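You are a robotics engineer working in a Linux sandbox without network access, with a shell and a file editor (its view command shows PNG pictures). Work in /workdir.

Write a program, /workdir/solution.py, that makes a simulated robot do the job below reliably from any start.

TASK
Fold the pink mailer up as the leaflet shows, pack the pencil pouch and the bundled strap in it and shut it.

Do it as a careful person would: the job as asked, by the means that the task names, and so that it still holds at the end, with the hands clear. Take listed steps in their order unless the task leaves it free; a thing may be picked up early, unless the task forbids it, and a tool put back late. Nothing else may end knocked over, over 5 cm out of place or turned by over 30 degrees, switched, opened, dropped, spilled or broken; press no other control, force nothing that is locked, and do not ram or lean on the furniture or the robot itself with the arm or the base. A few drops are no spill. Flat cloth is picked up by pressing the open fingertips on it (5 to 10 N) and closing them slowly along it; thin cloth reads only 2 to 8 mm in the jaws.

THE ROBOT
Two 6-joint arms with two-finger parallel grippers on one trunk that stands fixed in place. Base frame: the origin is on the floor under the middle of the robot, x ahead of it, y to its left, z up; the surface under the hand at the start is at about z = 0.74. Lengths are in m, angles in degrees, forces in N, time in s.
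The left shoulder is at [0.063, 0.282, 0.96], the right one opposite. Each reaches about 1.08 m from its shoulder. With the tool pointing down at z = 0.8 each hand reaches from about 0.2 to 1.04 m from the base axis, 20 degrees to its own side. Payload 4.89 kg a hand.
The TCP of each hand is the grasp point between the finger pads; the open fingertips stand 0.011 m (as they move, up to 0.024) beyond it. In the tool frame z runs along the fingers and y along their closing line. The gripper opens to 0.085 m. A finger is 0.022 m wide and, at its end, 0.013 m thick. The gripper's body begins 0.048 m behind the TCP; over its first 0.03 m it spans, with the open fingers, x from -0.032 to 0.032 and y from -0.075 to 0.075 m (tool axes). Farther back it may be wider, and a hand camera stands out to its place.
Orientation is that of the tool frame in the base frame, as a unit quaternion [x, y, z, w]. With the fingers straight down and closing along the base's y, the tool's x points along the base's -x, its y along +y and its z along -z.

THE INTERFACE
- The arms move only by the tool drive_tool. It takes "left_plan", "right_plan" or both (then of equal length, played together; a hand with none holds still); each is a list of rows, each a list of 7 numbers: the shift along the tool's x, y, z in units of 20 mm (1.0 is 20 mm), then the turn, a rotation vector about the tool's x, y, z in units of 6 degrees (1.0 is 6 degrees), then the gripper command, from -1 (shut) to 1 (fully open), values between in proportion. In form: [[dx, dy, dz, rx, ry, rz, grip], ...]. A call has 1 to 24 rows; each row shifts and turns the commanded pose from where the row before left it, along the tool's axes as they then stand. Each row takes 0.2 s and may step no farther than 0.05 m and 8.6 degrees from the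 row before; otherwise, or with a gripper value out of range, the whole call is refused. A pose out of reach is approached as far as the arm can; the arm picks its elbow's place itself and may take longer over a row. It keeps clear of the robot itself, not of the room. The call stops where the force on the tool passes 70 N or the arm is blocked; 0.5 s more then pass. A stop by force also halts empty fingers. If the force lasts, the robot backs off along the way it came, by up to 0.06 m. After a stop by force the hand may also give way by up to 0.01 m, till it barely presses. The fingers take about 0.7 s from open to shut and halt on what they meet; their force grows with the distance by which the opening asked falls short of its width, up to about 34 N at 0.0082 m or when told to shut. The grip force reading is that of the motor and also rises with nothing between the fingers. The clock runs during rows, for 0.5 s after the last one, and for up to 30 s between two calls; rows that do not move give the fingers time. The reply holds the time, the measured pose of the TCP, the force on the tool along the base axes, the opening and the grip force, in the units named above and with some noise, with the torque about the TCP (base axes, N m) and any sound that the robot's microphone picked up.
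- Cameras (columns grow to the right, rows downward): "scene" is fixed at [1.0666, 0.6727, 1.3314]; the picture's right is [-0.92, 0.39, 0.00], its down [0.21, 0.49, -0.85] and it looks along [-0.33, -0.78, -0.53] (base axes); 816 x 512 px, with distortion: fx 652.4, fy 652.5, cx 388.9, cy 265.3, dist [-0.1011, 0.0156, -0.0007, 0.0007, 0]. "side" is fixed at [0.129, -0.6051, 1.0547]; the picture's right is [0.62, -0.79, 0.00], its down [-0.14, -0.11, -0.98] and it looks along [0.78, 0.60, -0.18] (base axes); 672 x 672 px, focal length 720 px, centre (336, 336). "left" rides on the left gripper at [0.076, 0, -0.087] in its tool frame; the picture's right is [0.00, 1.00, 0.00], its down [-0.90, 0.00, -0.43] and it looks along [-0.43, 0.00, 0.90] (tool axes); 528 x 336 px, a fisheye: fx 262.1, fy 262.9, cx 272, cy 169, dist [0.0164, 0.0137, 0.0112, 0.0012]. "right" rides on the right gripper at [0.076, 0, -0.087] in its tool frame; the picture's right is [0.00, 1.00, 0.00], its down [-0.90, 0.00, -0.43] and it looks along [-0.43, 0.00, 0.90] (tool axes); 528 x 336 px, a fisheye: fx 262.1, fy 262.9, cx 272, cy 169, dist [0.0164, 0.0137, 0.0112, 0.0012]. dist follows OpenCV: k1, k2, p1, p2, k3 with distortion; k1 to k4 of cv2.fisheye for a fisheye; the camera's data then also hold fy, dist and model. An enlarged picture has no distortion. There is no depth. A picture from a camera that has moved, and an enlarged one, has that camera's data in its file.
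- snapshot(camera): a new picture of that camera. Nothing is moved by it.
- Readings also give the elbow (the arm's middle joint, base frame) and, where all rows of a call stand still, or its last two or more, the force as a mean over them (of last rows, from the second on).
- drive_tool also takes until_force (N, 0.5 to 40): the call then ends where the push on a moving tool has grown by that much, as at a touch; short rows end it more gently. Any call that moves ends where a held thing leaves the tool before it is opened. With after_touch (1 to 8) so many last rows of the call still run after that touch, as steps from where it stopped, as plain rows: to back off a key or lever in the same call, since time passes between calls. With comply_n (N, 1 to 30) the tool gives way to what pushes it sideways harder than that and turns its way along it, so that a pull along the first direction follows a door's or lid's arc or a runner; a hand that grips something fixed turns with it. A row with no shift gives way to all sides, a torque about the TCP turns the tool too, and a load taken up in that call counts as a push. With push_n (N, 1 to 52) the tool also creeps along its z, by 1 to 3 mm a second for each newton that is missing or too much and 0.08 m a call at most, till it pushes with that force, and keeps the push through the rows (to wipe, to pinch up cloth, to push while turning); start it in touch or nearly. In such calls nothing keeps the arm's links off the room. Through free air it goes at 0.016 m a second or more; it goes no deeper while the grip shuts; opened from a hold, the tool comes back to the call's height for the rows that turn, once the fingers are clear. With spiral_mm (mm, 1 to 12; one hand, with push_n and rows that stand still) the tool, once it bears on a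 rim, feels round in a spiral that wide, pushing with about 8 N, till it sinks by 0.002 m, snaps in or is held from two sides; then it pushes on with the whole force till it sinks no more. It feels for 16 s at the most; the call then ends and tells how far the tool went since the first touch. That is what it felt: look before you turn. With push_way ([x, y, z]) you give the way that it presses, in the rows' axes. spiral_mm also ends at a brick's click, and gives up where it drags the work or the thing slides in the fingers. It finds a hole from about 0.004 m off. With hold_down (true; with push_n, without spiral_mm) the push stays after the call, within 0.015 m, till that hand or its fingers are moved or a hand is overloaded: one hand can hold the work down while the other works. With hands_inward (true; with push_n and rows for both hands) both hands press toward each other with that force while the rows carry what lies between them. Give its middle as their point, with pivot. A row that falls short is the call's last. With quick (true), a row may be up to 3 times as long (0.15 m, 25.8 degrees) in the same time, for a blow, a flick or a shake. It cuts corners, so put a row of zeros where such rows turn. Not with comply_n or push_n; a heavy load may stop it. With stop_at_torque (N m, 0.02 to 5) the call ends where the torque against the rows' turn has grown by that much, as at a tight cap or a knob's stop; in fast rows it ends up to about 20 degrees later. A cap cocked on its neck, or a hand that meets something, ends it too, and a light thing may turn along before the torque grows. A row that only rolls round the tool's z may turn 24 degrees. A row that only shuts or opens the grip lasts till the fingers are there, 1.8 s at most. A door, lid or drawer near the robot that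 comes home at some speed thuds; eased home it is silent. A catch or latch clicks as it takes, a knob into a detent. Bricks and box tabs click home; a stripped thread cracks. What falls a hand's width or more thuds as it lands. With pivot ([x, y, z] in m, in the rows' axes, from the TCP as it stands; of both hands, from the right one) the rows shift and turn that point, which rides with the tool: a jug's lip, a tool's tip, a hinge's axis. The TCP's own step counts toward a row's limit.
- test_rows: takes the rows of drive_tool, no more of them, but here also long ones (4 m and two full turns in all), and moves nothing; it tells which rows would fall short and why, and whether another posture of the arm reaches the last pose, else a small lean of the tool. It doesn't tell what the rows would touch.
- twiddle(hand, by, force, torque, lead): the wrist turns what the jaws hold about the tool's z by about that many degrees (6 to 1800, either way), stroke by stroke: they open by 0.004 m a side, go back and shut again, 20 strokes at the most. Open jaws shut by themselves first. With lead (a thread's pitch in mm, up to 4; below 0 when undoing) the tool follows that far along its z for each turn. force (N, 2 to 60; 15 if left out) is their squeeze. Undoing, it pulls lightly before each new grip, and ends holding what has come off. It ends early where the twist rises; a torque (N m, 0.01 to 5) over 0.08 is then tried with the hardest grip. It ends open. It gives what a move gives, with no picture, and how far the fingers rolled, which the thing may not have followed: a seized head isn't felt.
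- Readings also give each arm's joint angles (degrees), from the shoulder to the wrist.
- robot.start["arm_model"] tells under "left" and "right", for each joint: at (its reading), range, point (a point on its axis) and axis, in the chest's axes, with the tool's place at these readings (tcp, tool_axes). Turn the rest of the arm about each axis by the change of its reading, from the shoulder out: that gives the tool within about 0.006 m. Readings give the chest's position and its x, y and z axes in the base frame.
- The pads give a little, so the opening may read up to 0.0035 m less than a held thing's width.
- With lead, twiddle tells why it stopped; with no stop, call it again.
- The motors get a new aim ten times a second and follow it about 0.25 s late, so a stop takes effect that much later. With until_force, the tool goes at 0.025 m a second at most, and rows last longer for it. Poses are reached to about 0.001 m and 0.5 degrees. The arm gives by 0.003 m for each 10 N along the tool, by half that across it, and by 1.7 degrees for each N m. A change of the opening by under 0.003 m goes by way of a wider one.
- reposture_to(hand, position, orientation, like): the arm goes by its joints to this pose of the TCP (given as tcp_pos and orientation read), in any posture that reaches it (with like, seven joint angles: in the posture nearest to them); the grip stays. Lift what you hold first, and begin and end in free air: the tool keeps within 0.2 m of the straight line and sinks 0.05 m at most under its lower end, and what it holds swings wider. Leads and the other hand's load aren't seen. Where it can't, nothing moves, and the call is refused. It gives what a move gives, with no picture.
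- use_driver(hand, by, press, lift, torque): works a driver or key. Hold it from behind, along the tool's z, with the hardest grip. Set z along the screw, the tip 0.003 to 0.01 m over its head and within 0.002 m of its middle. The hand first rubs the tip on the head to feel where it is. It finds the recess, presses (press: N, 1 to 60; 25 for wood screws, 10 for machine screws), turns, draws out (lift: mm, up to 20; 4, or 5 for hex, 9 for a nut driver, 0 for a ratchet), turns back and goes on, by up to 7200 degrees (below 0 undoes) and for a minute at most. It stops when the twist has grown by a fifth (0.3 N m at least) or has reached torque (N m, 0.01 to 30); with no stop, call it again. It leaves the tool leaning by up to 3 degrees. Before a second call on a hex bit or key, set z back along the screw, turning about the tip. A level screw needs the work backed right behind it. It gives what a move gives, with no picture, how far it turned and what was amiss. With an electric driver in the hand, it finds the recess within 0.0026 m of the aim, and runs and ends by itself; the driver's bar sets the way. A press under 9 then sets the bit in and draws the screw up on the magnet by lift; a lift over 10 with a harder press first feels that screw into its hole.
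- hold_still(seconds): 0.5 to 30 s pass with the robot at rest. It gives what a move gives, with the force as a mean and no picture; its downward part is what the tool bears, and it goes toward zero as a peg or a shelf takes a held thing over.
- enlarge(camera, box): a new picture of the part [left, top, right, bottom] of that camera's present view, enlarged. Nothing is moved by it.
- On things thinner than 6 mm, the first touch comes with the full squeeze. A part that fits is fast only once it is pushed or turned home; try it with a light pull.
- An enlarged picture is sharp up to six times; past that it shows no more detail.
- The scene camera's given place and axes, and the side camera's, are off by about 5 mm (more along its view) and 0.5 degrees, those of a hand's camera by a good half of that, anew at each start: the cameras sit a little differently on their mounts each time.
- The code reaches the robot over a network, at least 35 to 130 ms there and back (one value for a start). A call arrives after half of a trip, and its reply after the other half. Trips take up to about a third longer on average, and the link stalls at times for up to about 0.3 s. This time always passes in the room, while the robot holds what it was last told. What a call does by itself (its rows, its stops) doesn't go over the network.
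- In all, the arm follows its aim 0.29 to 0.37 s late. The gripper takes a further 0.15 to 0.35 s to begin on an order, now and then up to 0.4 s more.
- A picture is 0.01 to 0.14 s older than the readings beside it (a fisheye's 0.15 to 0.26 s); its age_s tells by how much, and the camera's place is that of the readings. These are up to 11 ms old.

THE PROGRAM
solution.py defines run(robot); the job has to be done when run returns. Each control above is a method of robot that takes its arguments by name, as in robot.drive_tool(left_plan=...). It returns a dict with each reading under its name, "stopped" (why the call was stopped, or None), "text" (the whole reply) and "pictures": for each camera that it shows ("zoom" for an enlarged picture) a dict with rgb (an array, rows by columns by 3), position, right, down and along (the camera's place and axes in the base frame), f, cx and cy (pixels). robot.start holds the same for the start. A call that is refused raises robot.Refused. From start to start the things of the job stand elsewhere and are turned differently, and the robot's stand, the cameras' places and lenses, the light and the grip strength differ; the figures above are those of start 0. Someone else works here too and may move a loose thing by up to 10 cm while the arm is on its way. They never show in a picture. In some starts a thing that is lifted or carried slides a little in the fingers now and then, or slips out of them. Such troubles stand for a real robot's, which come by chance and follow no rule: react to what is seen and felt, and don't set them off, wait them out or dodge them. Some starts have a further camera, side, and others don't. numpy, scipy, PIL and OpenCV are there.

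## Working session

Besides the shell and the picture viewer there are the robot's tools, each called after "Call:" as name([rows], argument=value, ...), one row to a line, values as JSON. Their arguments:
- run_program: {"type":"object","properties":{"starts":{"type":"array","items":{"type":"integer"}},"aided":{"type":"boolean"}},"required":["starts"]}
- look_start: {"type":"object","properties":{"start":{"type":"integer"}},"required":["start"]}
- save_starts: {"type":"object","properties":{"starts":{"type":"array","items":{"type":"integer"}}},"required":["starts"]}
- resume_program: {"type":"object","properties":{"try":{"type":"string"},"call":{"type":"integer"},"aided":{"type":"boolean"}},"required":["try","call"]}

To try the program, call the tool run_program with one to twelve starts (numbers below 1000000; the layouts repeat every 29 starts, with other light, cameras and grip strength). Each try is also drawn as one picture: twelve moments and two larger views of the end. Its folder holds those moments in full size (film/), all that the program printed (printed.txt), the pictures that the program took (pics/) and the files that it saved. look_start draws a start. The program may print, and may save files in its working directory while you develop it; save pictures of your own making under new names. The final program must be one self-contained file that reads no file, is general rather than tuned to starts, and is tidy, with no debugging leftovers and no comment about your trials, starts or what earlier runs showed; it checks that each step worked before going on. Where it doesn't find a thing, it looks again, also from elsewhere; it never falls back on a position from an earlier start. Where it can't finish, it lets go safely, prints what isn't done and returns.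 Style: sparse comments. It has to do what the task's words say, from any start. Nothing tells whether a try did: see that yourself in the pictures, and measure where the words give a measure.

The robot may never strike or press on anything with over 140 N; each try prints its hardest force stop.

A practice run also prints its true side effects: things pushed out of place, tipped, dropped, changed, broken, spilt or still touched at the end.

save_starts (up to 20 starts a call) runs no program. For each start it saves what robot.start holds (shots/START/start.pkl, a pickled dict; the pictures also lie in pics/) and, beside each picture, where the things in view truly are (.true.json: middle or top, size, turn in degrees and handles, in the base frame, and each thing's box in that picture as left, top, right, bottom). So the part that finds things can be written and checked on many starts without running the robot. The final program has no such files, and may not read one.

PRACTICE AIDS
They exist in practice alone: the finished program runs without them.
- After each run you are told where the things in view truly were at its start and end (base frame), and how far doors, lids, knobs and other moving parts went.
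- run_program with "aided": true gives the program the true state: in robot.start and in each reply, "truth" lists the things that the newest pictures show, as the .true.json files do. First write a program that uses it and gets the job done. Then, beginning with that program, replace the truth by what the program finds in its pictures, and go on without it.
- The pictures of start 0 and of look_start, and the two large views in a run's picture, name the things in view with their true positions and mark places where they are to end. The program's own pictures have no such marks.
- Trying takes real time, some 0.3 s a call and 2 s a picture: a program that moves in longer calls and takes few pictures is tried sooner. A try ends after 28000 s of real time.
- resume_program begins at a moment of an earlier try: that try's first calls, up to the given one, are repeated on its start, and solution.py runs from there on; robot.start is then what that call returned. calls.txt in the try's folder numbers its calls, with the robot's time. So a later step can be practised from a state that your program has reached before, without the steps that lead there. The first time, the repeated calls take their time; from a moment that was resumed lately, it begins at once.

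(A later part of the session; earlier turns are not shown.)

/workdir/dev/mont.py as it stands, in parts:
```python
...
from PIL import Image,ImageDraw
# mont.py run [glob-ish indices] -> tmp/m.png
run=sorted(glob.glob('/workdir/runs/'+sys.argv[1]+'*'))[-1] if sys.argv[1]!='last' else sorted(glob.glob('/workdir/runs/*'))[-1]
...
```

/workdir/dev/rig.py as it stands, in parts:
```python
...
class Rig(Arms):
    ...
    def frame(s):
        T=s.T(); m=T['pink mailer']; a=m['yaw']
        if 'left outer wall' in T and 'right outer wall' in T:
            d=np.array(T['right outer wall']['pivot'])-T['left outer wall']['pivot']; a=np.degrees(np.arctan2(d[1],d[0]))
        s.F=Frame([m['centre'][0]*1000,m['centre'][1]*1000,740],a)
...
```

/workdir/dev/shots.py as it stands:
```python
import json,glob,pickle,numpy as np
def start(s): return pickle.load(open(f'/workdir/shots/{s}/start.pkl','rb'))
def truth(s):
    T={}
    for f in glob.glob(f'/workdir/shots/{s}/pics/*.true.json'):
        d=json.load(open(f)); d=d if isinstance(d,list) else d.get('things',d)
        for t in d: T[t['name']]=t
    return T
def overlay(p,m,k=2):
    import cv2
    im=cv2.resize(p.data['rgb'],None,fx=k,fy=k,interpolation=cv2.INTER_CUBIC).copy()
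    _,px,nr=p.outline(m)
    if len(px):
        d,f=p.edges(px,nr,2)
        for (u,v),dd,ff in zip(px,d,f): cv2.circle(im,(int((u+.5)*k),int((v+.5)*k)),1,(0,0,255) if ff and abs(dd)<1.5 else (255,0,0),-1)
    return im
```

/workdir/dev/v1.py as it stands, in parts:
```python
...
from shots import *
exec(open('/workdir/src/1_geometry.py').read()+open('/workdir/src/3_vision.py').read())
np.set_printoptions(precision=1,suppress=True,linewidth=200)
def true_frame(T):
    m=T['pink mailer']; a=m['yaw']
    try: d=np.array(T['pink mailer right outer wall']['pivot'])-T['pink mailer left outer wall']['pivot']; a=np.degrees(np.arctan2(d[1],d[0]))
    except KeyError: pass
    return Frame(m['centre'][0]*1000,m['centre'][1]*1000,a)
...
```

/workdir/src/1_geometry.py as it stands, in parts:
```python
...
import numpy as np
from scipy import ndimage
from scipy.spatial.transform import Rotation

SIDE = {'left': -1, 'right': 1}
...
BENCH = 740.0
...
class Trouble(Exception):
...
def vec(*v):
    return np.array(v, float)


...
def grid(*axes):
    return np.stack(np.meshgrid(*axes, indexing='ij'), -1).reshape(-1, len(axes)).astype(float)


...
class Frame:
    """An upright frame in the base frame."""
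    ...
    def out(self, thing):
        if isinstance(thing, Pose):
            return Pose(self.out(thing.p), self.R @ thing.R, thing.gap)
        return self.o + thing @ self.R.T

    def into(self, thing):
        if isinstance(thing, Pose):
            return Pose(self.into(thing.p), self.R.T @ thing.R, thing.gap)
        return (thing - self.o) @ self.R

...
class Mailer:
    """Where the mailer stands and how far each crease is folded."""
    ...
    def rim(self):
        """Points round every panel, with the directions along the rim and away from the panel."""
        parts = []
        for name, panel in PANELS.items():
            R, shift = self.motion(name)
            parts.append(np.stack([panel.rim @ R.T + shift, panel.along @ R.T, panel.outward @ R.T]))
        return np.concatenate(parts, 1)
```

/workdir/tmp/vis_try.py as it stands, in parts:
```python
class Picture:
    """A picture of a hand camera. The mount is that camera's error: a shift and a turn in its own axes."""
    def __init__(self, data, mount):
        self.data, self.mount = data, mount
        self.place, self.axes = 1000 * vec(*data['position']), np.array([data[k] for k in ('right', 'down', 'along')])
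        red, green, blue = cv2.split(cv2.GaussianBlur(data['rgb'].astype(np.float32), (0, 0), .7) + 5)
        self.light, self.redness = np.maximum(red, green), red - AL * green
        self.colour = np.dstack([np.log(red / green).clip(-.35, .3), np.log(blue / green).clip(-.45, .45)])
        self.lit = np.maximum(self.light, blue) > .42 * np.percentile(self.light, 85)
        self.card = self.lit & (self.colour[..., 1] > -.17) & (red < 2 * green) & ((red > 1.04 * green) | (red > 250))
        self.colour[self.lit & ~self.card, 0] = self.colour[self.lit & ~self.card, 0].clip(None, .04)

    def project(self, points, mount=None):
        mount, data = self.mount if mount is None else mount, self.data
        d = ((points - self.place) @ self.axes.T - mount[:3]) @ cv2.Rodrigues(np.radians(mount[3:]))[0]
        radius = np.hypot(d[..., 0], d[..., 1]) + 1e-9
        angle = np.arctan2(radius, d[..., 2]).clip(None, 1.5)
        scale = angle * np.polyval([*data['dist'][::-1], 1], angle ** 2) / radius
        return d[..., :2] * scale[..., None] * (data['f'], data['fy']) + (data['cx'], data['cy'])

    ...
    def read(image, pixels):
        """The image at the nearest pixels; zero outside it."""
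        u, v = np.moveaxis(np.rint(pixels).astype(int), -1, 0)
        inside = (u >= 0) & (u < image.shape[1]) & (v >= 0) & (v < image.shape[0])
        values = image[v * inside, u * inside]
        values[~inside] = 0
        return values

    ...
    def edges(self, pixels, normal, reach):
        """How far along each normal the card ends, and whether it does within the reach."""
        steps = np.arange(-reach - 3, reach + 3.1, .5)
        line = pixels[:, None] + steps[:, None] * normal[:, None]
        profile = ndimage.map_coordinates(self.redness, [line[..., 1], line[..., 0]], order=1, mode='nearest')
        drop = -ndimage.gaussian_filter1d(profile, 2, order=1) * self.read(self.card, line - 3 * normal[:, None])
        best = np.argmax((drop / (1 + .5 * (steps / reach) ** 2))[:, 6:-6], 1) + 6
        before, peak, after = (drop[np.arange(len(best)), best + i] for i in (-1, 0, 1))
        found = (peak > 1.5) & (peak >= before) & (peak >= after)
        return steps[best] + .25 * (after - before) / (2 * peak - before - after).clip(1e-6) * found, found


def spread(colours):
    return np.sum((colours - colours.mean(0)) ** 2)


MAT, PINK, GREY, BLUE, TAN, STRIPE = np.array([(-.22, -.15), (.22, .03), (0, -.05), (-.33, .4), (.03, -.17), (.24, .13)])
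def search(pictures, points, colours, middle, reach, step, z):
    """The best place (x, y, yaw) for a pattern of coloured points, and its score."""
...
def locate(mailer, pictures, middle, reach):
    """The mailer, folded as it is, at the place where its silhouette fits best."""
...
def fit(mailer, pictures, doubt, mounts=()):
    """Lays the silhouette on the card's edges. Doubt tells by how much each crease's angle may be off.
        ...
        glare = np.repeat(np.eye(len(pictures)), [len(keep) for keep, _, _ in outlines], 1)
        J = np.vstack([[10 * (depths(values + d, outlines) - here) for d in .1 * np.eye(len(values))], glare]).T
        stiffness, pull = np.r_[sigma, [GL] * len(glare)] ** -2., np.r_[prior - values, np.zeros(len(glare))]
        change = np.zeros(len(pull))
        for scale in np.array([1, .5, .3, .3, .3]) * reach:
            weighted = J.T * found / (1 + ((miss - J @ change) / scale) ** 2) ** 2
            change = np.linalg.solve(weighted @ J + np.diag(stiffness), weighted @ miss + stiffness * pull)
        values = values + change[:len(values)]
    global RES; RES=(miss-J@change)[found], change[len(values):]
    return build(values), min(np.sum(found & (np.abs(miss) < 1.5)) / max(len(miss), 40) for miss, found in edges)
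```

```bash
cd /workdir && python - <<'E'
s=open('tmp/vis_try.py').read()
s=s.replace("    global RES; RES=(miss-J@change)[found], change[len(values):]\n","").replace("[GL]","[.3]")
s=s.replace("self.light, self.redness = np.maximum(red, green), red - AL * green","self.reds, light = (red, red - green), np.max([red, green, blue], 0)")
s=s.replace("self.lit = np.maximum(self.light, blue) > .42 * np.percentile(self.light, 85)","self.lit = light > .42 * np.percentile(light, 85)")
old=s[s.index("        profile = ndimage"):s.index("def spread")]
new='''        profiles = [ndimage.map_coordinates(image, line.T[::-1], order=1, mode='nearest').T for image in self.reds]
        drop = -ndimage.gaussian_filter1d(profiles, 2, order=1).min(0)
        peaks = (drop == ndimage.maximum_filter1d(drop, 3)) & (drop > 1.5) & (np.abs(steps) <= reach)
        peaks &= self.read(self.card, line - 3 * normal[:, None])
        best = np.argmax((peaks * drop / (1 + .5 * (steps / reach) ** 2))[:, 1:-1], 1) + 1
        before, peak, after = (drop[np.arange(len(best)), best + i] for i in (-1, 0, 1))
        found = peaks.any(1)
        return found * (steps[best] + .25 * (after - before) / (2 * peak - before - after).clip(1e-6)), found


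'''
s=s.replace(old,new)
s+='''

class Item:
    """A thing to pack, known by the colours of its top."""

    def __init__(self, name, size, body, mark, mark_size):
        self.name, (self.length, self.width, self.height), self.frame = name, size, None
        half = vec(*size[:2]) / 2
        top = grid(np.linspace(-1, 1, 8) * (half[0] - 6), np.linspace(-1, 1, 3) * (half[1] - 8))
        ring = np.vstack([grid(np.linspace(-1, 1, 7) * (half[0] - 6), [-half[1] - 8, half[1] + 8]),
                          grid([-half[0] - 8, half[0] + 8], np.linspace(-1, 1, 4) * (half[1] - 6))])
        self.points = np.c_[np.vstack([top, ring]), np.full(len(top) + len(ring), self.height)]
        self.top = np.where(np.all(np.abs(top) < vec(*mark_size) / 2, 1)[:, None], mark, body)

    def find(self, pictures, middle, reach, z=BENCH, ground=MAT):
        """The frame under the item, or None."""
        colours = np.vstack([self.top, [ground] * (len(self.points) - len(self.top))])
        place, score = search(pictures, self.points, colours, (*middle[:2], 0), (reach, reach, 90), (9, 9, 12), z)
        self.score = score
        return Frame(*place, z) if score > .6 else None


def bench_corner(pictures, mailer):
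    """The front left corner of the piece of green mat that the mailer lies on."""
    xs, ys = np.arange(250, 1250, 4), np.arange(-700, 700, 4)
    cells = grid(xs, ys, [BENCH])
    green = np.zeros(len(cells), bool)
    for picture in pictures:
        red, blue = picture.read(picture.colour * picture.lit[..., None], picture.project(cells)).T
        green |= (red < -.11) & (blue < .35 * red + .03)
    near = spatial.KDTree(mailer.frame.out(mailer.rim()[0])).query(cells, distance_upper_bound=12)[0] < 12
    green = ndimage.binary_opening(green.reshape(len(xs), -1), iterations=2)
    labels = ndimage.label(green)[0].ravel()
    sizes = np.bincount(labels[near], minlength=2)
    mat = cells[np.isin(labels, np.flatnonzero(sizes[1:] > 15) + 1)]
    if len(mat) < 2000:
        raise Trouble('the bench is not to be seen')
    return mat, green
'''
open('src/3_vision.py','w').write(s)
g=open('src/1_geometry.py').read().replace("from scipy import ndimage\n","from scipy import ndimage, spatial\n"); open('src/1_geometry.py','w').write(g)
E
cat > tmp/t.py <<'E'
import sys; sys.path.insert(0,'dev')
from v1 import *
from PIL import Image
tiles=[]
for s in (8,19,13,1,16):
    L=pickle.load(open(f'runs/058_start{s}/looks.pkl','rb')); T=truth(s); F=true_frame(T); M={h:np.zeros(6) for h in SIDE}
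    P=[Picture(l[2],M[l[1]]) for l in L]
    t=time.time(); m=locate(Mailer(Frame(0,0,0)),P[:2],vec(680,0,-90),(200,280,176)); t1=time.time()-t
    m,q=fit(m,P,{},list(M.values())); e=lambda f,F:np.r_[F.into(f.o)[:2],(f.yaw-F.yaw+90)%180-90]
    print(s,e(m.frame,F),'q%.2f'%q,'%.1fs'%t1,end=' ')
    for it in (Item('pencil pouch',(125,50,18),GREY,STRIPE,(125,12)),Item('bundled strap',(110,36,16),BLUE,TAN,(42,36))):
        t=time.time(); f=it.find(P[:2],(780,0),450); tt=T[it.name]
        print(it.name[:3],f and e(f,Frame(tt['centre'][0]*1000,tt['centre'][1]*1000,tt['yaw'])),'%.2f %.1fs'%(it.score,time.time()-t),end=' ')
    print()
    mat,green=bench_corner(P,m); im=green.astype(np.uint8)*100; im[((mat[:,0]-250)/4).astype(int),((mat[:,1]+700)/4).astype(int)]=255; tiles.append(im[::-1,::-1])
Image.fromarray(np.hstack(tiles)).save('tmp/m.png')
E
python tmp/t.py
```

```text
8 [ 0.4 -0.4  0.5] q0.95 4.5s pen [2.3 3.1 3. ] 0.95 7.2s bun [ 6.  -0.2  0.5] 0.98 7.6s 
19 [ 1.  -0.2  0.2] q0.94 4.2s pen [ 0.   0.5 -0.5] 0.94 6.7s bun [3.3 1.1 3. ] 0.93 6.4s 
13 [0.5 0.5 0.1] q0.94 3.9s pen [-1.1  2.9  1. ] 0.96 7.5s bun [ 7.7 -1.2 -5. ] 0.84 7.9s 
1 [0.1 0.3 0.1] q0.91 4.2s pen [ 2.7  1.7 -4. ] 0.94 7.7s bun [-3.5 -4.8 -0.5] 0.97 6.7s 
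16 [-0.3  0.5 -0.1] q0.94 4.1s pen [2.5 4.4 1.5] 0.96 8.6s bun [5.8 3.  0.5] 0.91 9.5s 
```

View /workdir/tmp/m.png

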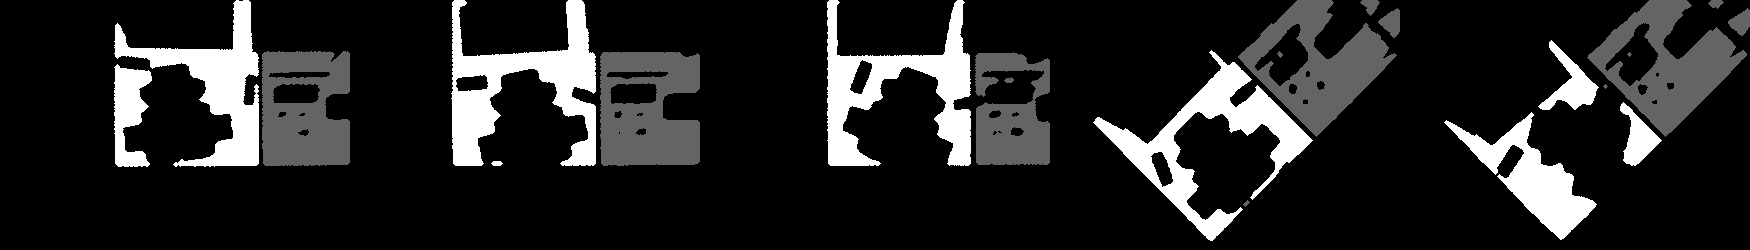

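```bash
cd /workdir && for r in 051 053 054; do echo == $r; grep -v '^ ' runs/${r}_start3/printed.txt | cut -c1-235 | tail -n 22; done | cut -c1-235 | head -70
```

```text
== 051
down t199 r [172.2  -4.9  28.6] w0.1 g15 F[ 0.4  0.  -1.2] | box [ 1. -1.  6.] y-91 t2 | riw=11 lfe=90 lbe=90 rwt=13 row=16 rfe=72 fw=86 rbe=63 
45 t200 r [157.6  -4.4  49.7] w0.1 g14 F[ 4.9  0.2 -2.3] | box [-2. -0.  8.] y-92 t4 | riw=11 lfe=92 rwt=27 lbe=92 low=4 row=25 rfe=72 rbe=66 fw=85 bw=82 
90 t204 r [94.6 -4.9 88.5] w0.1 g18 F[1.2 0.5 0. ] | box [-2. -2.  2.] y-93 t0 | riw=4 lfe=92 lbe=92 rwt=23 row=82 rfe=88 rbe=88 fw=85 
f95 t212 r [48.4 -5.5 59.6] w0.1 g18 F[0.3 1.2 2.6] | box [-1. -1.  1.] y-92 t0 | riw=26 lfe=91 lbe=91 rwt=71 row=90 rfe=90 rbe=90 fw=85 bw=82 
closed t218 r [84.  -4.6 17.1] w17.2 g1 F[-1.8  0.8 -1.2] | box [ 0. -1.  3.] y-92 t1 | riw=100 row=89 rwt=71 lfe=90 rfe=89 rbe=89 lbe=90 fw=86 
leant t220 r [86.7 25.5 26.9] w17.2 g0 F[-1.6 -0.5  1.1] | box [2. 4. 3.] y-89 t1 | riw=102 row=89 rwt=70 lfe=88 rbe=89 rfe=89 lbe=89 fw=86 
in t222 r [89.4 25.7 23.1] w13.2 g3 F[-5.6 -1.2  2.4] | box [2. 4. 2.] y-89 t0 | riw=108 row=90 rwt=70 lfe=88 rbe=90 rfe=90 lbe=88 fw=86 
push t224 r [89.2 24.8 16.8] w13.2 g1 F[-1.5 -4.2 19.1] | box [2. 3. 1.] y-90 t0 | riw=108 row=90 lfe=88 rwt=70 rbe=90 rfe=90 lbe=88 fw=86 
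push t226 r [89.2 24.3 15.7] w13.2 g2 F[-0.6 -5.2 42.7] | box [2. 3. 1.] y-90 t0 | riw=108 row=90 lfe=88 rwt=70 rbe=90 rfe=90 lbe=88 fw=86 bw=82 
up t231 r [89.8 19.9 94.9] w50.9 g0 F[-0.   0.6 -0.3] | box [1. 1. 3.] y-91 t1 | lfe=88 lbe=89 riw=64 rwt=41 rbe=80 rfe=83 row=51 fw=86 
hold t245 r [ 18.7 -56.6  35.8] w3.1 g19 F[ 1.  -0.2 11.6] | box [0. 0. 1.] y-91 t0 | fw=86 rfe=87 riw=75 row=71 rwt=38 rbe=84 bw=76 lfe=72 lbe=71 
down t254 l [-172.6   -5.3   26.8] w0.0 g14 F[-1.2  0.2 -2.1] | box [ 2. -1.  1.] y-91 t0 | liw=7 fw=87 lwt=8 rfe=87 riw=75 low=21 row=71 rwt=38 lfe=72 lbe=71 rbe=84 bw=77 
45 t256 l [-156.9   -4.4   49.1] w0.0 g14 F[-1.2 -0.  -0.8] | box [ 2. -1.  1.] y-91 t0 | liw=5 fw=86 lwt=6 rfe=87 riw=75 low=41 row=71 lfe=81 lbe=71 rwt=38 rbe=84 
90 t260 l [-94.   -5.7  88.8] w0.0 g20 F[-1.2 -0.1  0.6] | box [ 2. -1.  1.] y-91 t0 | liw=4 fw=86 lwt=5 rfe=87 riw=75 low=90 lfe=90 lbe=90 row=71 rwt=38 rbe=84 
f95 t268 l [-47.8  -4.5  59.2] w0.0 g19 F[-0.7  0.2  2.7] | box [ 2. -1.  1.] y-91 t0 | liw=30 fw=86 lwt=68 rfe=87 low=90 lfe=90 lbe=96 riw=75 bw=77 row=71 rwt=38 
closed t274 l [-83.6  -5.   15.7] w17.5 g5 F[ 3.6 -1.6 -0.2] | box [ 0. -1.  6.] y-91 t4 | liw=122 low=90 lfe=90 lwt=48 lbe=90 fw=90 rfe=88 riw=74 row=71 rwt=39 bw=78 rbe=84 
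leant t276 l [-84.9  25.4  25.6] w17.3 g2 F[ 3.  -2.5  1.7] | box [0. 0. 1.] y-91 t0 | liw=121 low=90 lwt=49 lbe=90 fw=86 lfe=90 rfe=87 riw=74 row=70 rwt=40 bw=79 
in t278 l [-87.4  25.8  24.1] w13.0 g2 F[ 5.6 -1.3  3. ] | box [0. 0. 1.] y-91 t0 | liw=122 low=90 lwt=54 lbe=90 fw=86 lfe=90 rfe=87 riw=74 row=70 rwt=40 bw=80 
push t281 l [-88.1  25.9  17.6] w12.5 g0 F[ 3.3 -2.7 20.4] | box [0. 0. 1.] y-91 t0 | liw=115 low=90 lbe=90 lwt=62 fw=86 lfe=90 rfe=86 riw=73 row=69 rwt=42 bw=81 
push t283 l [-87.8  25.2  15.9] w12.3 g0 F[ 3.7 -1.8 41.7] | box [0. 0. 1.] y-91 t0 | liw=109 low=90 lbe=89 lwt=70 fw=86 lfe=90 rfe=86 riw=73 row=68 bw=82 rwt=42 
up t288 l [-88.5  24.9  93.1] w50.4 g0 F[1.  0.4 0.1] | box [ 0. -1.  1.] y-91 t0 | fw=86 liw=71 rfe=86 lwt=38 riw=73 lbe=80 low=50 lfe=84 row=67 rwt=43 
done t292 l [-88.5  24.8  92.9] w50.4 g0 F[-0.4 -0.  -0.4] r [130.2 -61.4 166.5] w49.8 g0 F[-0.5  0.1 -0.5] | box [-0.  1.  1.] y-90 t0 | liw=71 lwt=38 lbe=79 low=50 lfe=73 bw=81 riw=64 fw=71 rwt=41 
== 053
hold t249 r [ 29.4 -56.3  32. ] w3.2 g20 F[-0.   0.5  1.2] | box [0. 0. 2.] y-91 t0 | fw=86 rfe=89 riw=94 rwt=85 row=90 rbe=89 bw=83 lfe=73 lbe=71 
down t258 l [-174.1   -4.7   27.4] w0.1 g19 F[-1.7 -0.1 -0.8] | box [ 0. -2.  2.] y-91 t0 | liw=7 fw=87 lwt=8 rfe=89 riw=94 rwt=85 row=90 low=21 rbe=89 lfe=73 lbe=71 bw=83 
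45 t260 l [-157.    -3.8   49. ] w0.1 g14 F[-0.8  0.6  0.3] | box [ 1. -1.  2.] y-91 t1 | lwt=4 fw=85 rfe=89 riw=94 rwt=85 low=42 row=90 lfe=80 lbe=78 rbe=89 
90 t264 l [-94.7  -5.4  89.4] w0.1 g20 F[ 0.  -0.2 -0.1] | box [ 0. -2.  2.] y-91 t0 | liw=4 fw=86 lwt=5 rfe=89 riw=94 rwt=85 row=90 low=90 lfe=90 lbe=90 rbe=89 
f95 t272 l [-48.   -4.6  59.7] w0.1 g20 F[-0.5 -0.6  2.1] | box [ 1. -2.  2.] y-91 t0 | liw=12 fw=86 lwt=84 rfe=89 low=90 lfe=90 riw=94 rwt=85 lbe=90 row=90 bw=83 
closed t278 l [-83.6  -5.5  17.3] w19.2 g8 F[ 2.9  0.7 -2. ] | box [-1. -2.  3.] y-91 t1 | liw=86 low=89 lwt=82 lfe=89 lbe=89 fw=87 rfe=89 riw=94 rwt=85 row=90 bw=84 
down [-83.8  24.5  17.8] w18.8 g5 [ 5.1 -4.  12.2] [89.0, 77.2, 92.6] tab 73.5 3.1 
squeeze [-84.8  24.2  17.8] w16.3 g16 [ 5.2 -4.9 12. ] [89.2, 73.4, 99.0] tab 76.3 3.0 
open [-87.3  24.6  16.6] w13.1 g0 [ 4.7 -4.3 11.7] [89.5, 80.6, 98.6] tab 83.2 1.5 click, click
push [-87.3  23.1  13.6] w13.1 g0 [ 2.6 -5.4 38.5] [89.5, 90.9, 88.6] tab 83.4 0.3 
up t294 l [-89.1  21.9  93. ] w40.4 g0 F[-0.3  0.4  0.1] | box [ 1. -1.  2.] y-92 t0 | fw=86 lwt=91 rfe=89 riw=94 rwt=85 row=90 liw=88 low=90 lbe=89 lfe=89 rbe=89 
done t297 l [-88.9  22.   92.9] w40.4 g0 F[-1.   0.2  0. ] r [140.8 -57.8 166.4] w50.1 g0 F[ 1.3 -1.1  0.6] | box [ 0. -1.  1.] y-92 t0 | lwt=91 liw=88 low=90 lbe=89 lfe=89 bw=84 fw=86 rwt=85 
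== 054
lid held [ 0.1 -0.9  0.8] box [1. 0.] 0.3 t0 bw=84 l=0 tf=1 llw=0 rlw=0 
tuck 30 [ 2.1  4.  -0.4] box [-1. -2.] -3.7 t1 bw=84 fw=87 l=3 tf=20 llw=2 rlw=0 
tuck 90 [1.1 2.9 3.4] box [ 0. -1.] -1.7 t0 bw=84 fw=87 l=1 tf=87 llw=2 rlw=0 
tuck 132 [ 1.2 -0.6  2.6] box [ 1. -1.] -0.7 t1 bw=84 l=2 tf=129 llw=1 rlw=0 
free [-0.1  0.7 -0.3] box [2. 1.] 0.3 t0 bw=84 fw=87 l=0 tf=66 llw=0 rlw=0 
wing 30 [ 1.5  1.5 -0.1] box [-1.9 -4. ] -2.8 t0 bw=84 l=0 tf=66 llw=3 rlw=23 
wing 90 [2.5 0.7 0. ] box [-1. -2.] -1.6 t0 l=0 tf=66 llw=2 rlw=90 
wing 135 [ 1.8 -0.3  0.1] box [1. 0.] 0.3 t0 bw=84 l=0 tf=66 llw=0 rlw=137 
wing 150 [ 1.2 -1.7 -0.3] box [2. 2.] 0.3 t0 bw=84 l=0 tf=66 llw=-0 rlw=150 
wing 160 [-0.1 -1.1  0.3] box [1. 1.] 0.3 t0 bw=84 l=1 tf=66 llw=-0 rlw=160 
wing 170 [ 0.3 -0.5  0.9] box [2. 1.] 1.3 t0 bw=84 l=1 tf=66 llw=-1 rlw=171 
free [-0.7  0.5  0.3] box [1. 0.] 0.3 t0 bw=84 l=0 tf=66 llw=-0 rlw=90 
wall t344 r [ 88.2 -13.6  41.4] w10.0 g24 F[ 4.1 -0.5 11.3] | box [1. 2. 2.] y-90 t0 | rfe=90 rwt=85 riw=95 row=90 rbe=90 tf=66 fw=89 rlw=90 lwt=74 lbe=90 liw=105 
let go [-0.1  0.3  0.5] box [1. 2.] 0.9 t0 bw=84 fw=89 l=0 tf=66 llw=-1 rlw=90 
wing 30 [-2.4  2.  -0.1] box [-1. -1.] -0.3 t0 bw=89 fw=89 llw=15 rlw=90 
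wing 90 [-3.9  2.1  0.4] box [-1.  0.] -0.3 t1 fw=89 llw=91 rlw=90 
wing 135 [-2.  -0.9 -0.4] box [0. 1.] -1.3 t1 fw=89 l=-2 llw=145 rlw=90 
wing 150 [-0.9 -1.   0.9] box [0. 2.] -1.6 t0 l=-4 tf=66 llw=157 rlw=90 
wing 160 [-1.4 -1.5 -1.2] box [0. 2.] -1.0 t0 fw=89 l=-4 tf=66 llw=166 rlw=90 
wing 170 [-0.1  0.2 -0.5] box [0. 2.] -1.6 t0 fw=89 l=-4 tf=66 llw=163 
free [-0.1  0.2 -0.2] box [-1.  1.] -1.3 t0 bw=84 fw=89 l=-1 llw=92 rlw=90 
```

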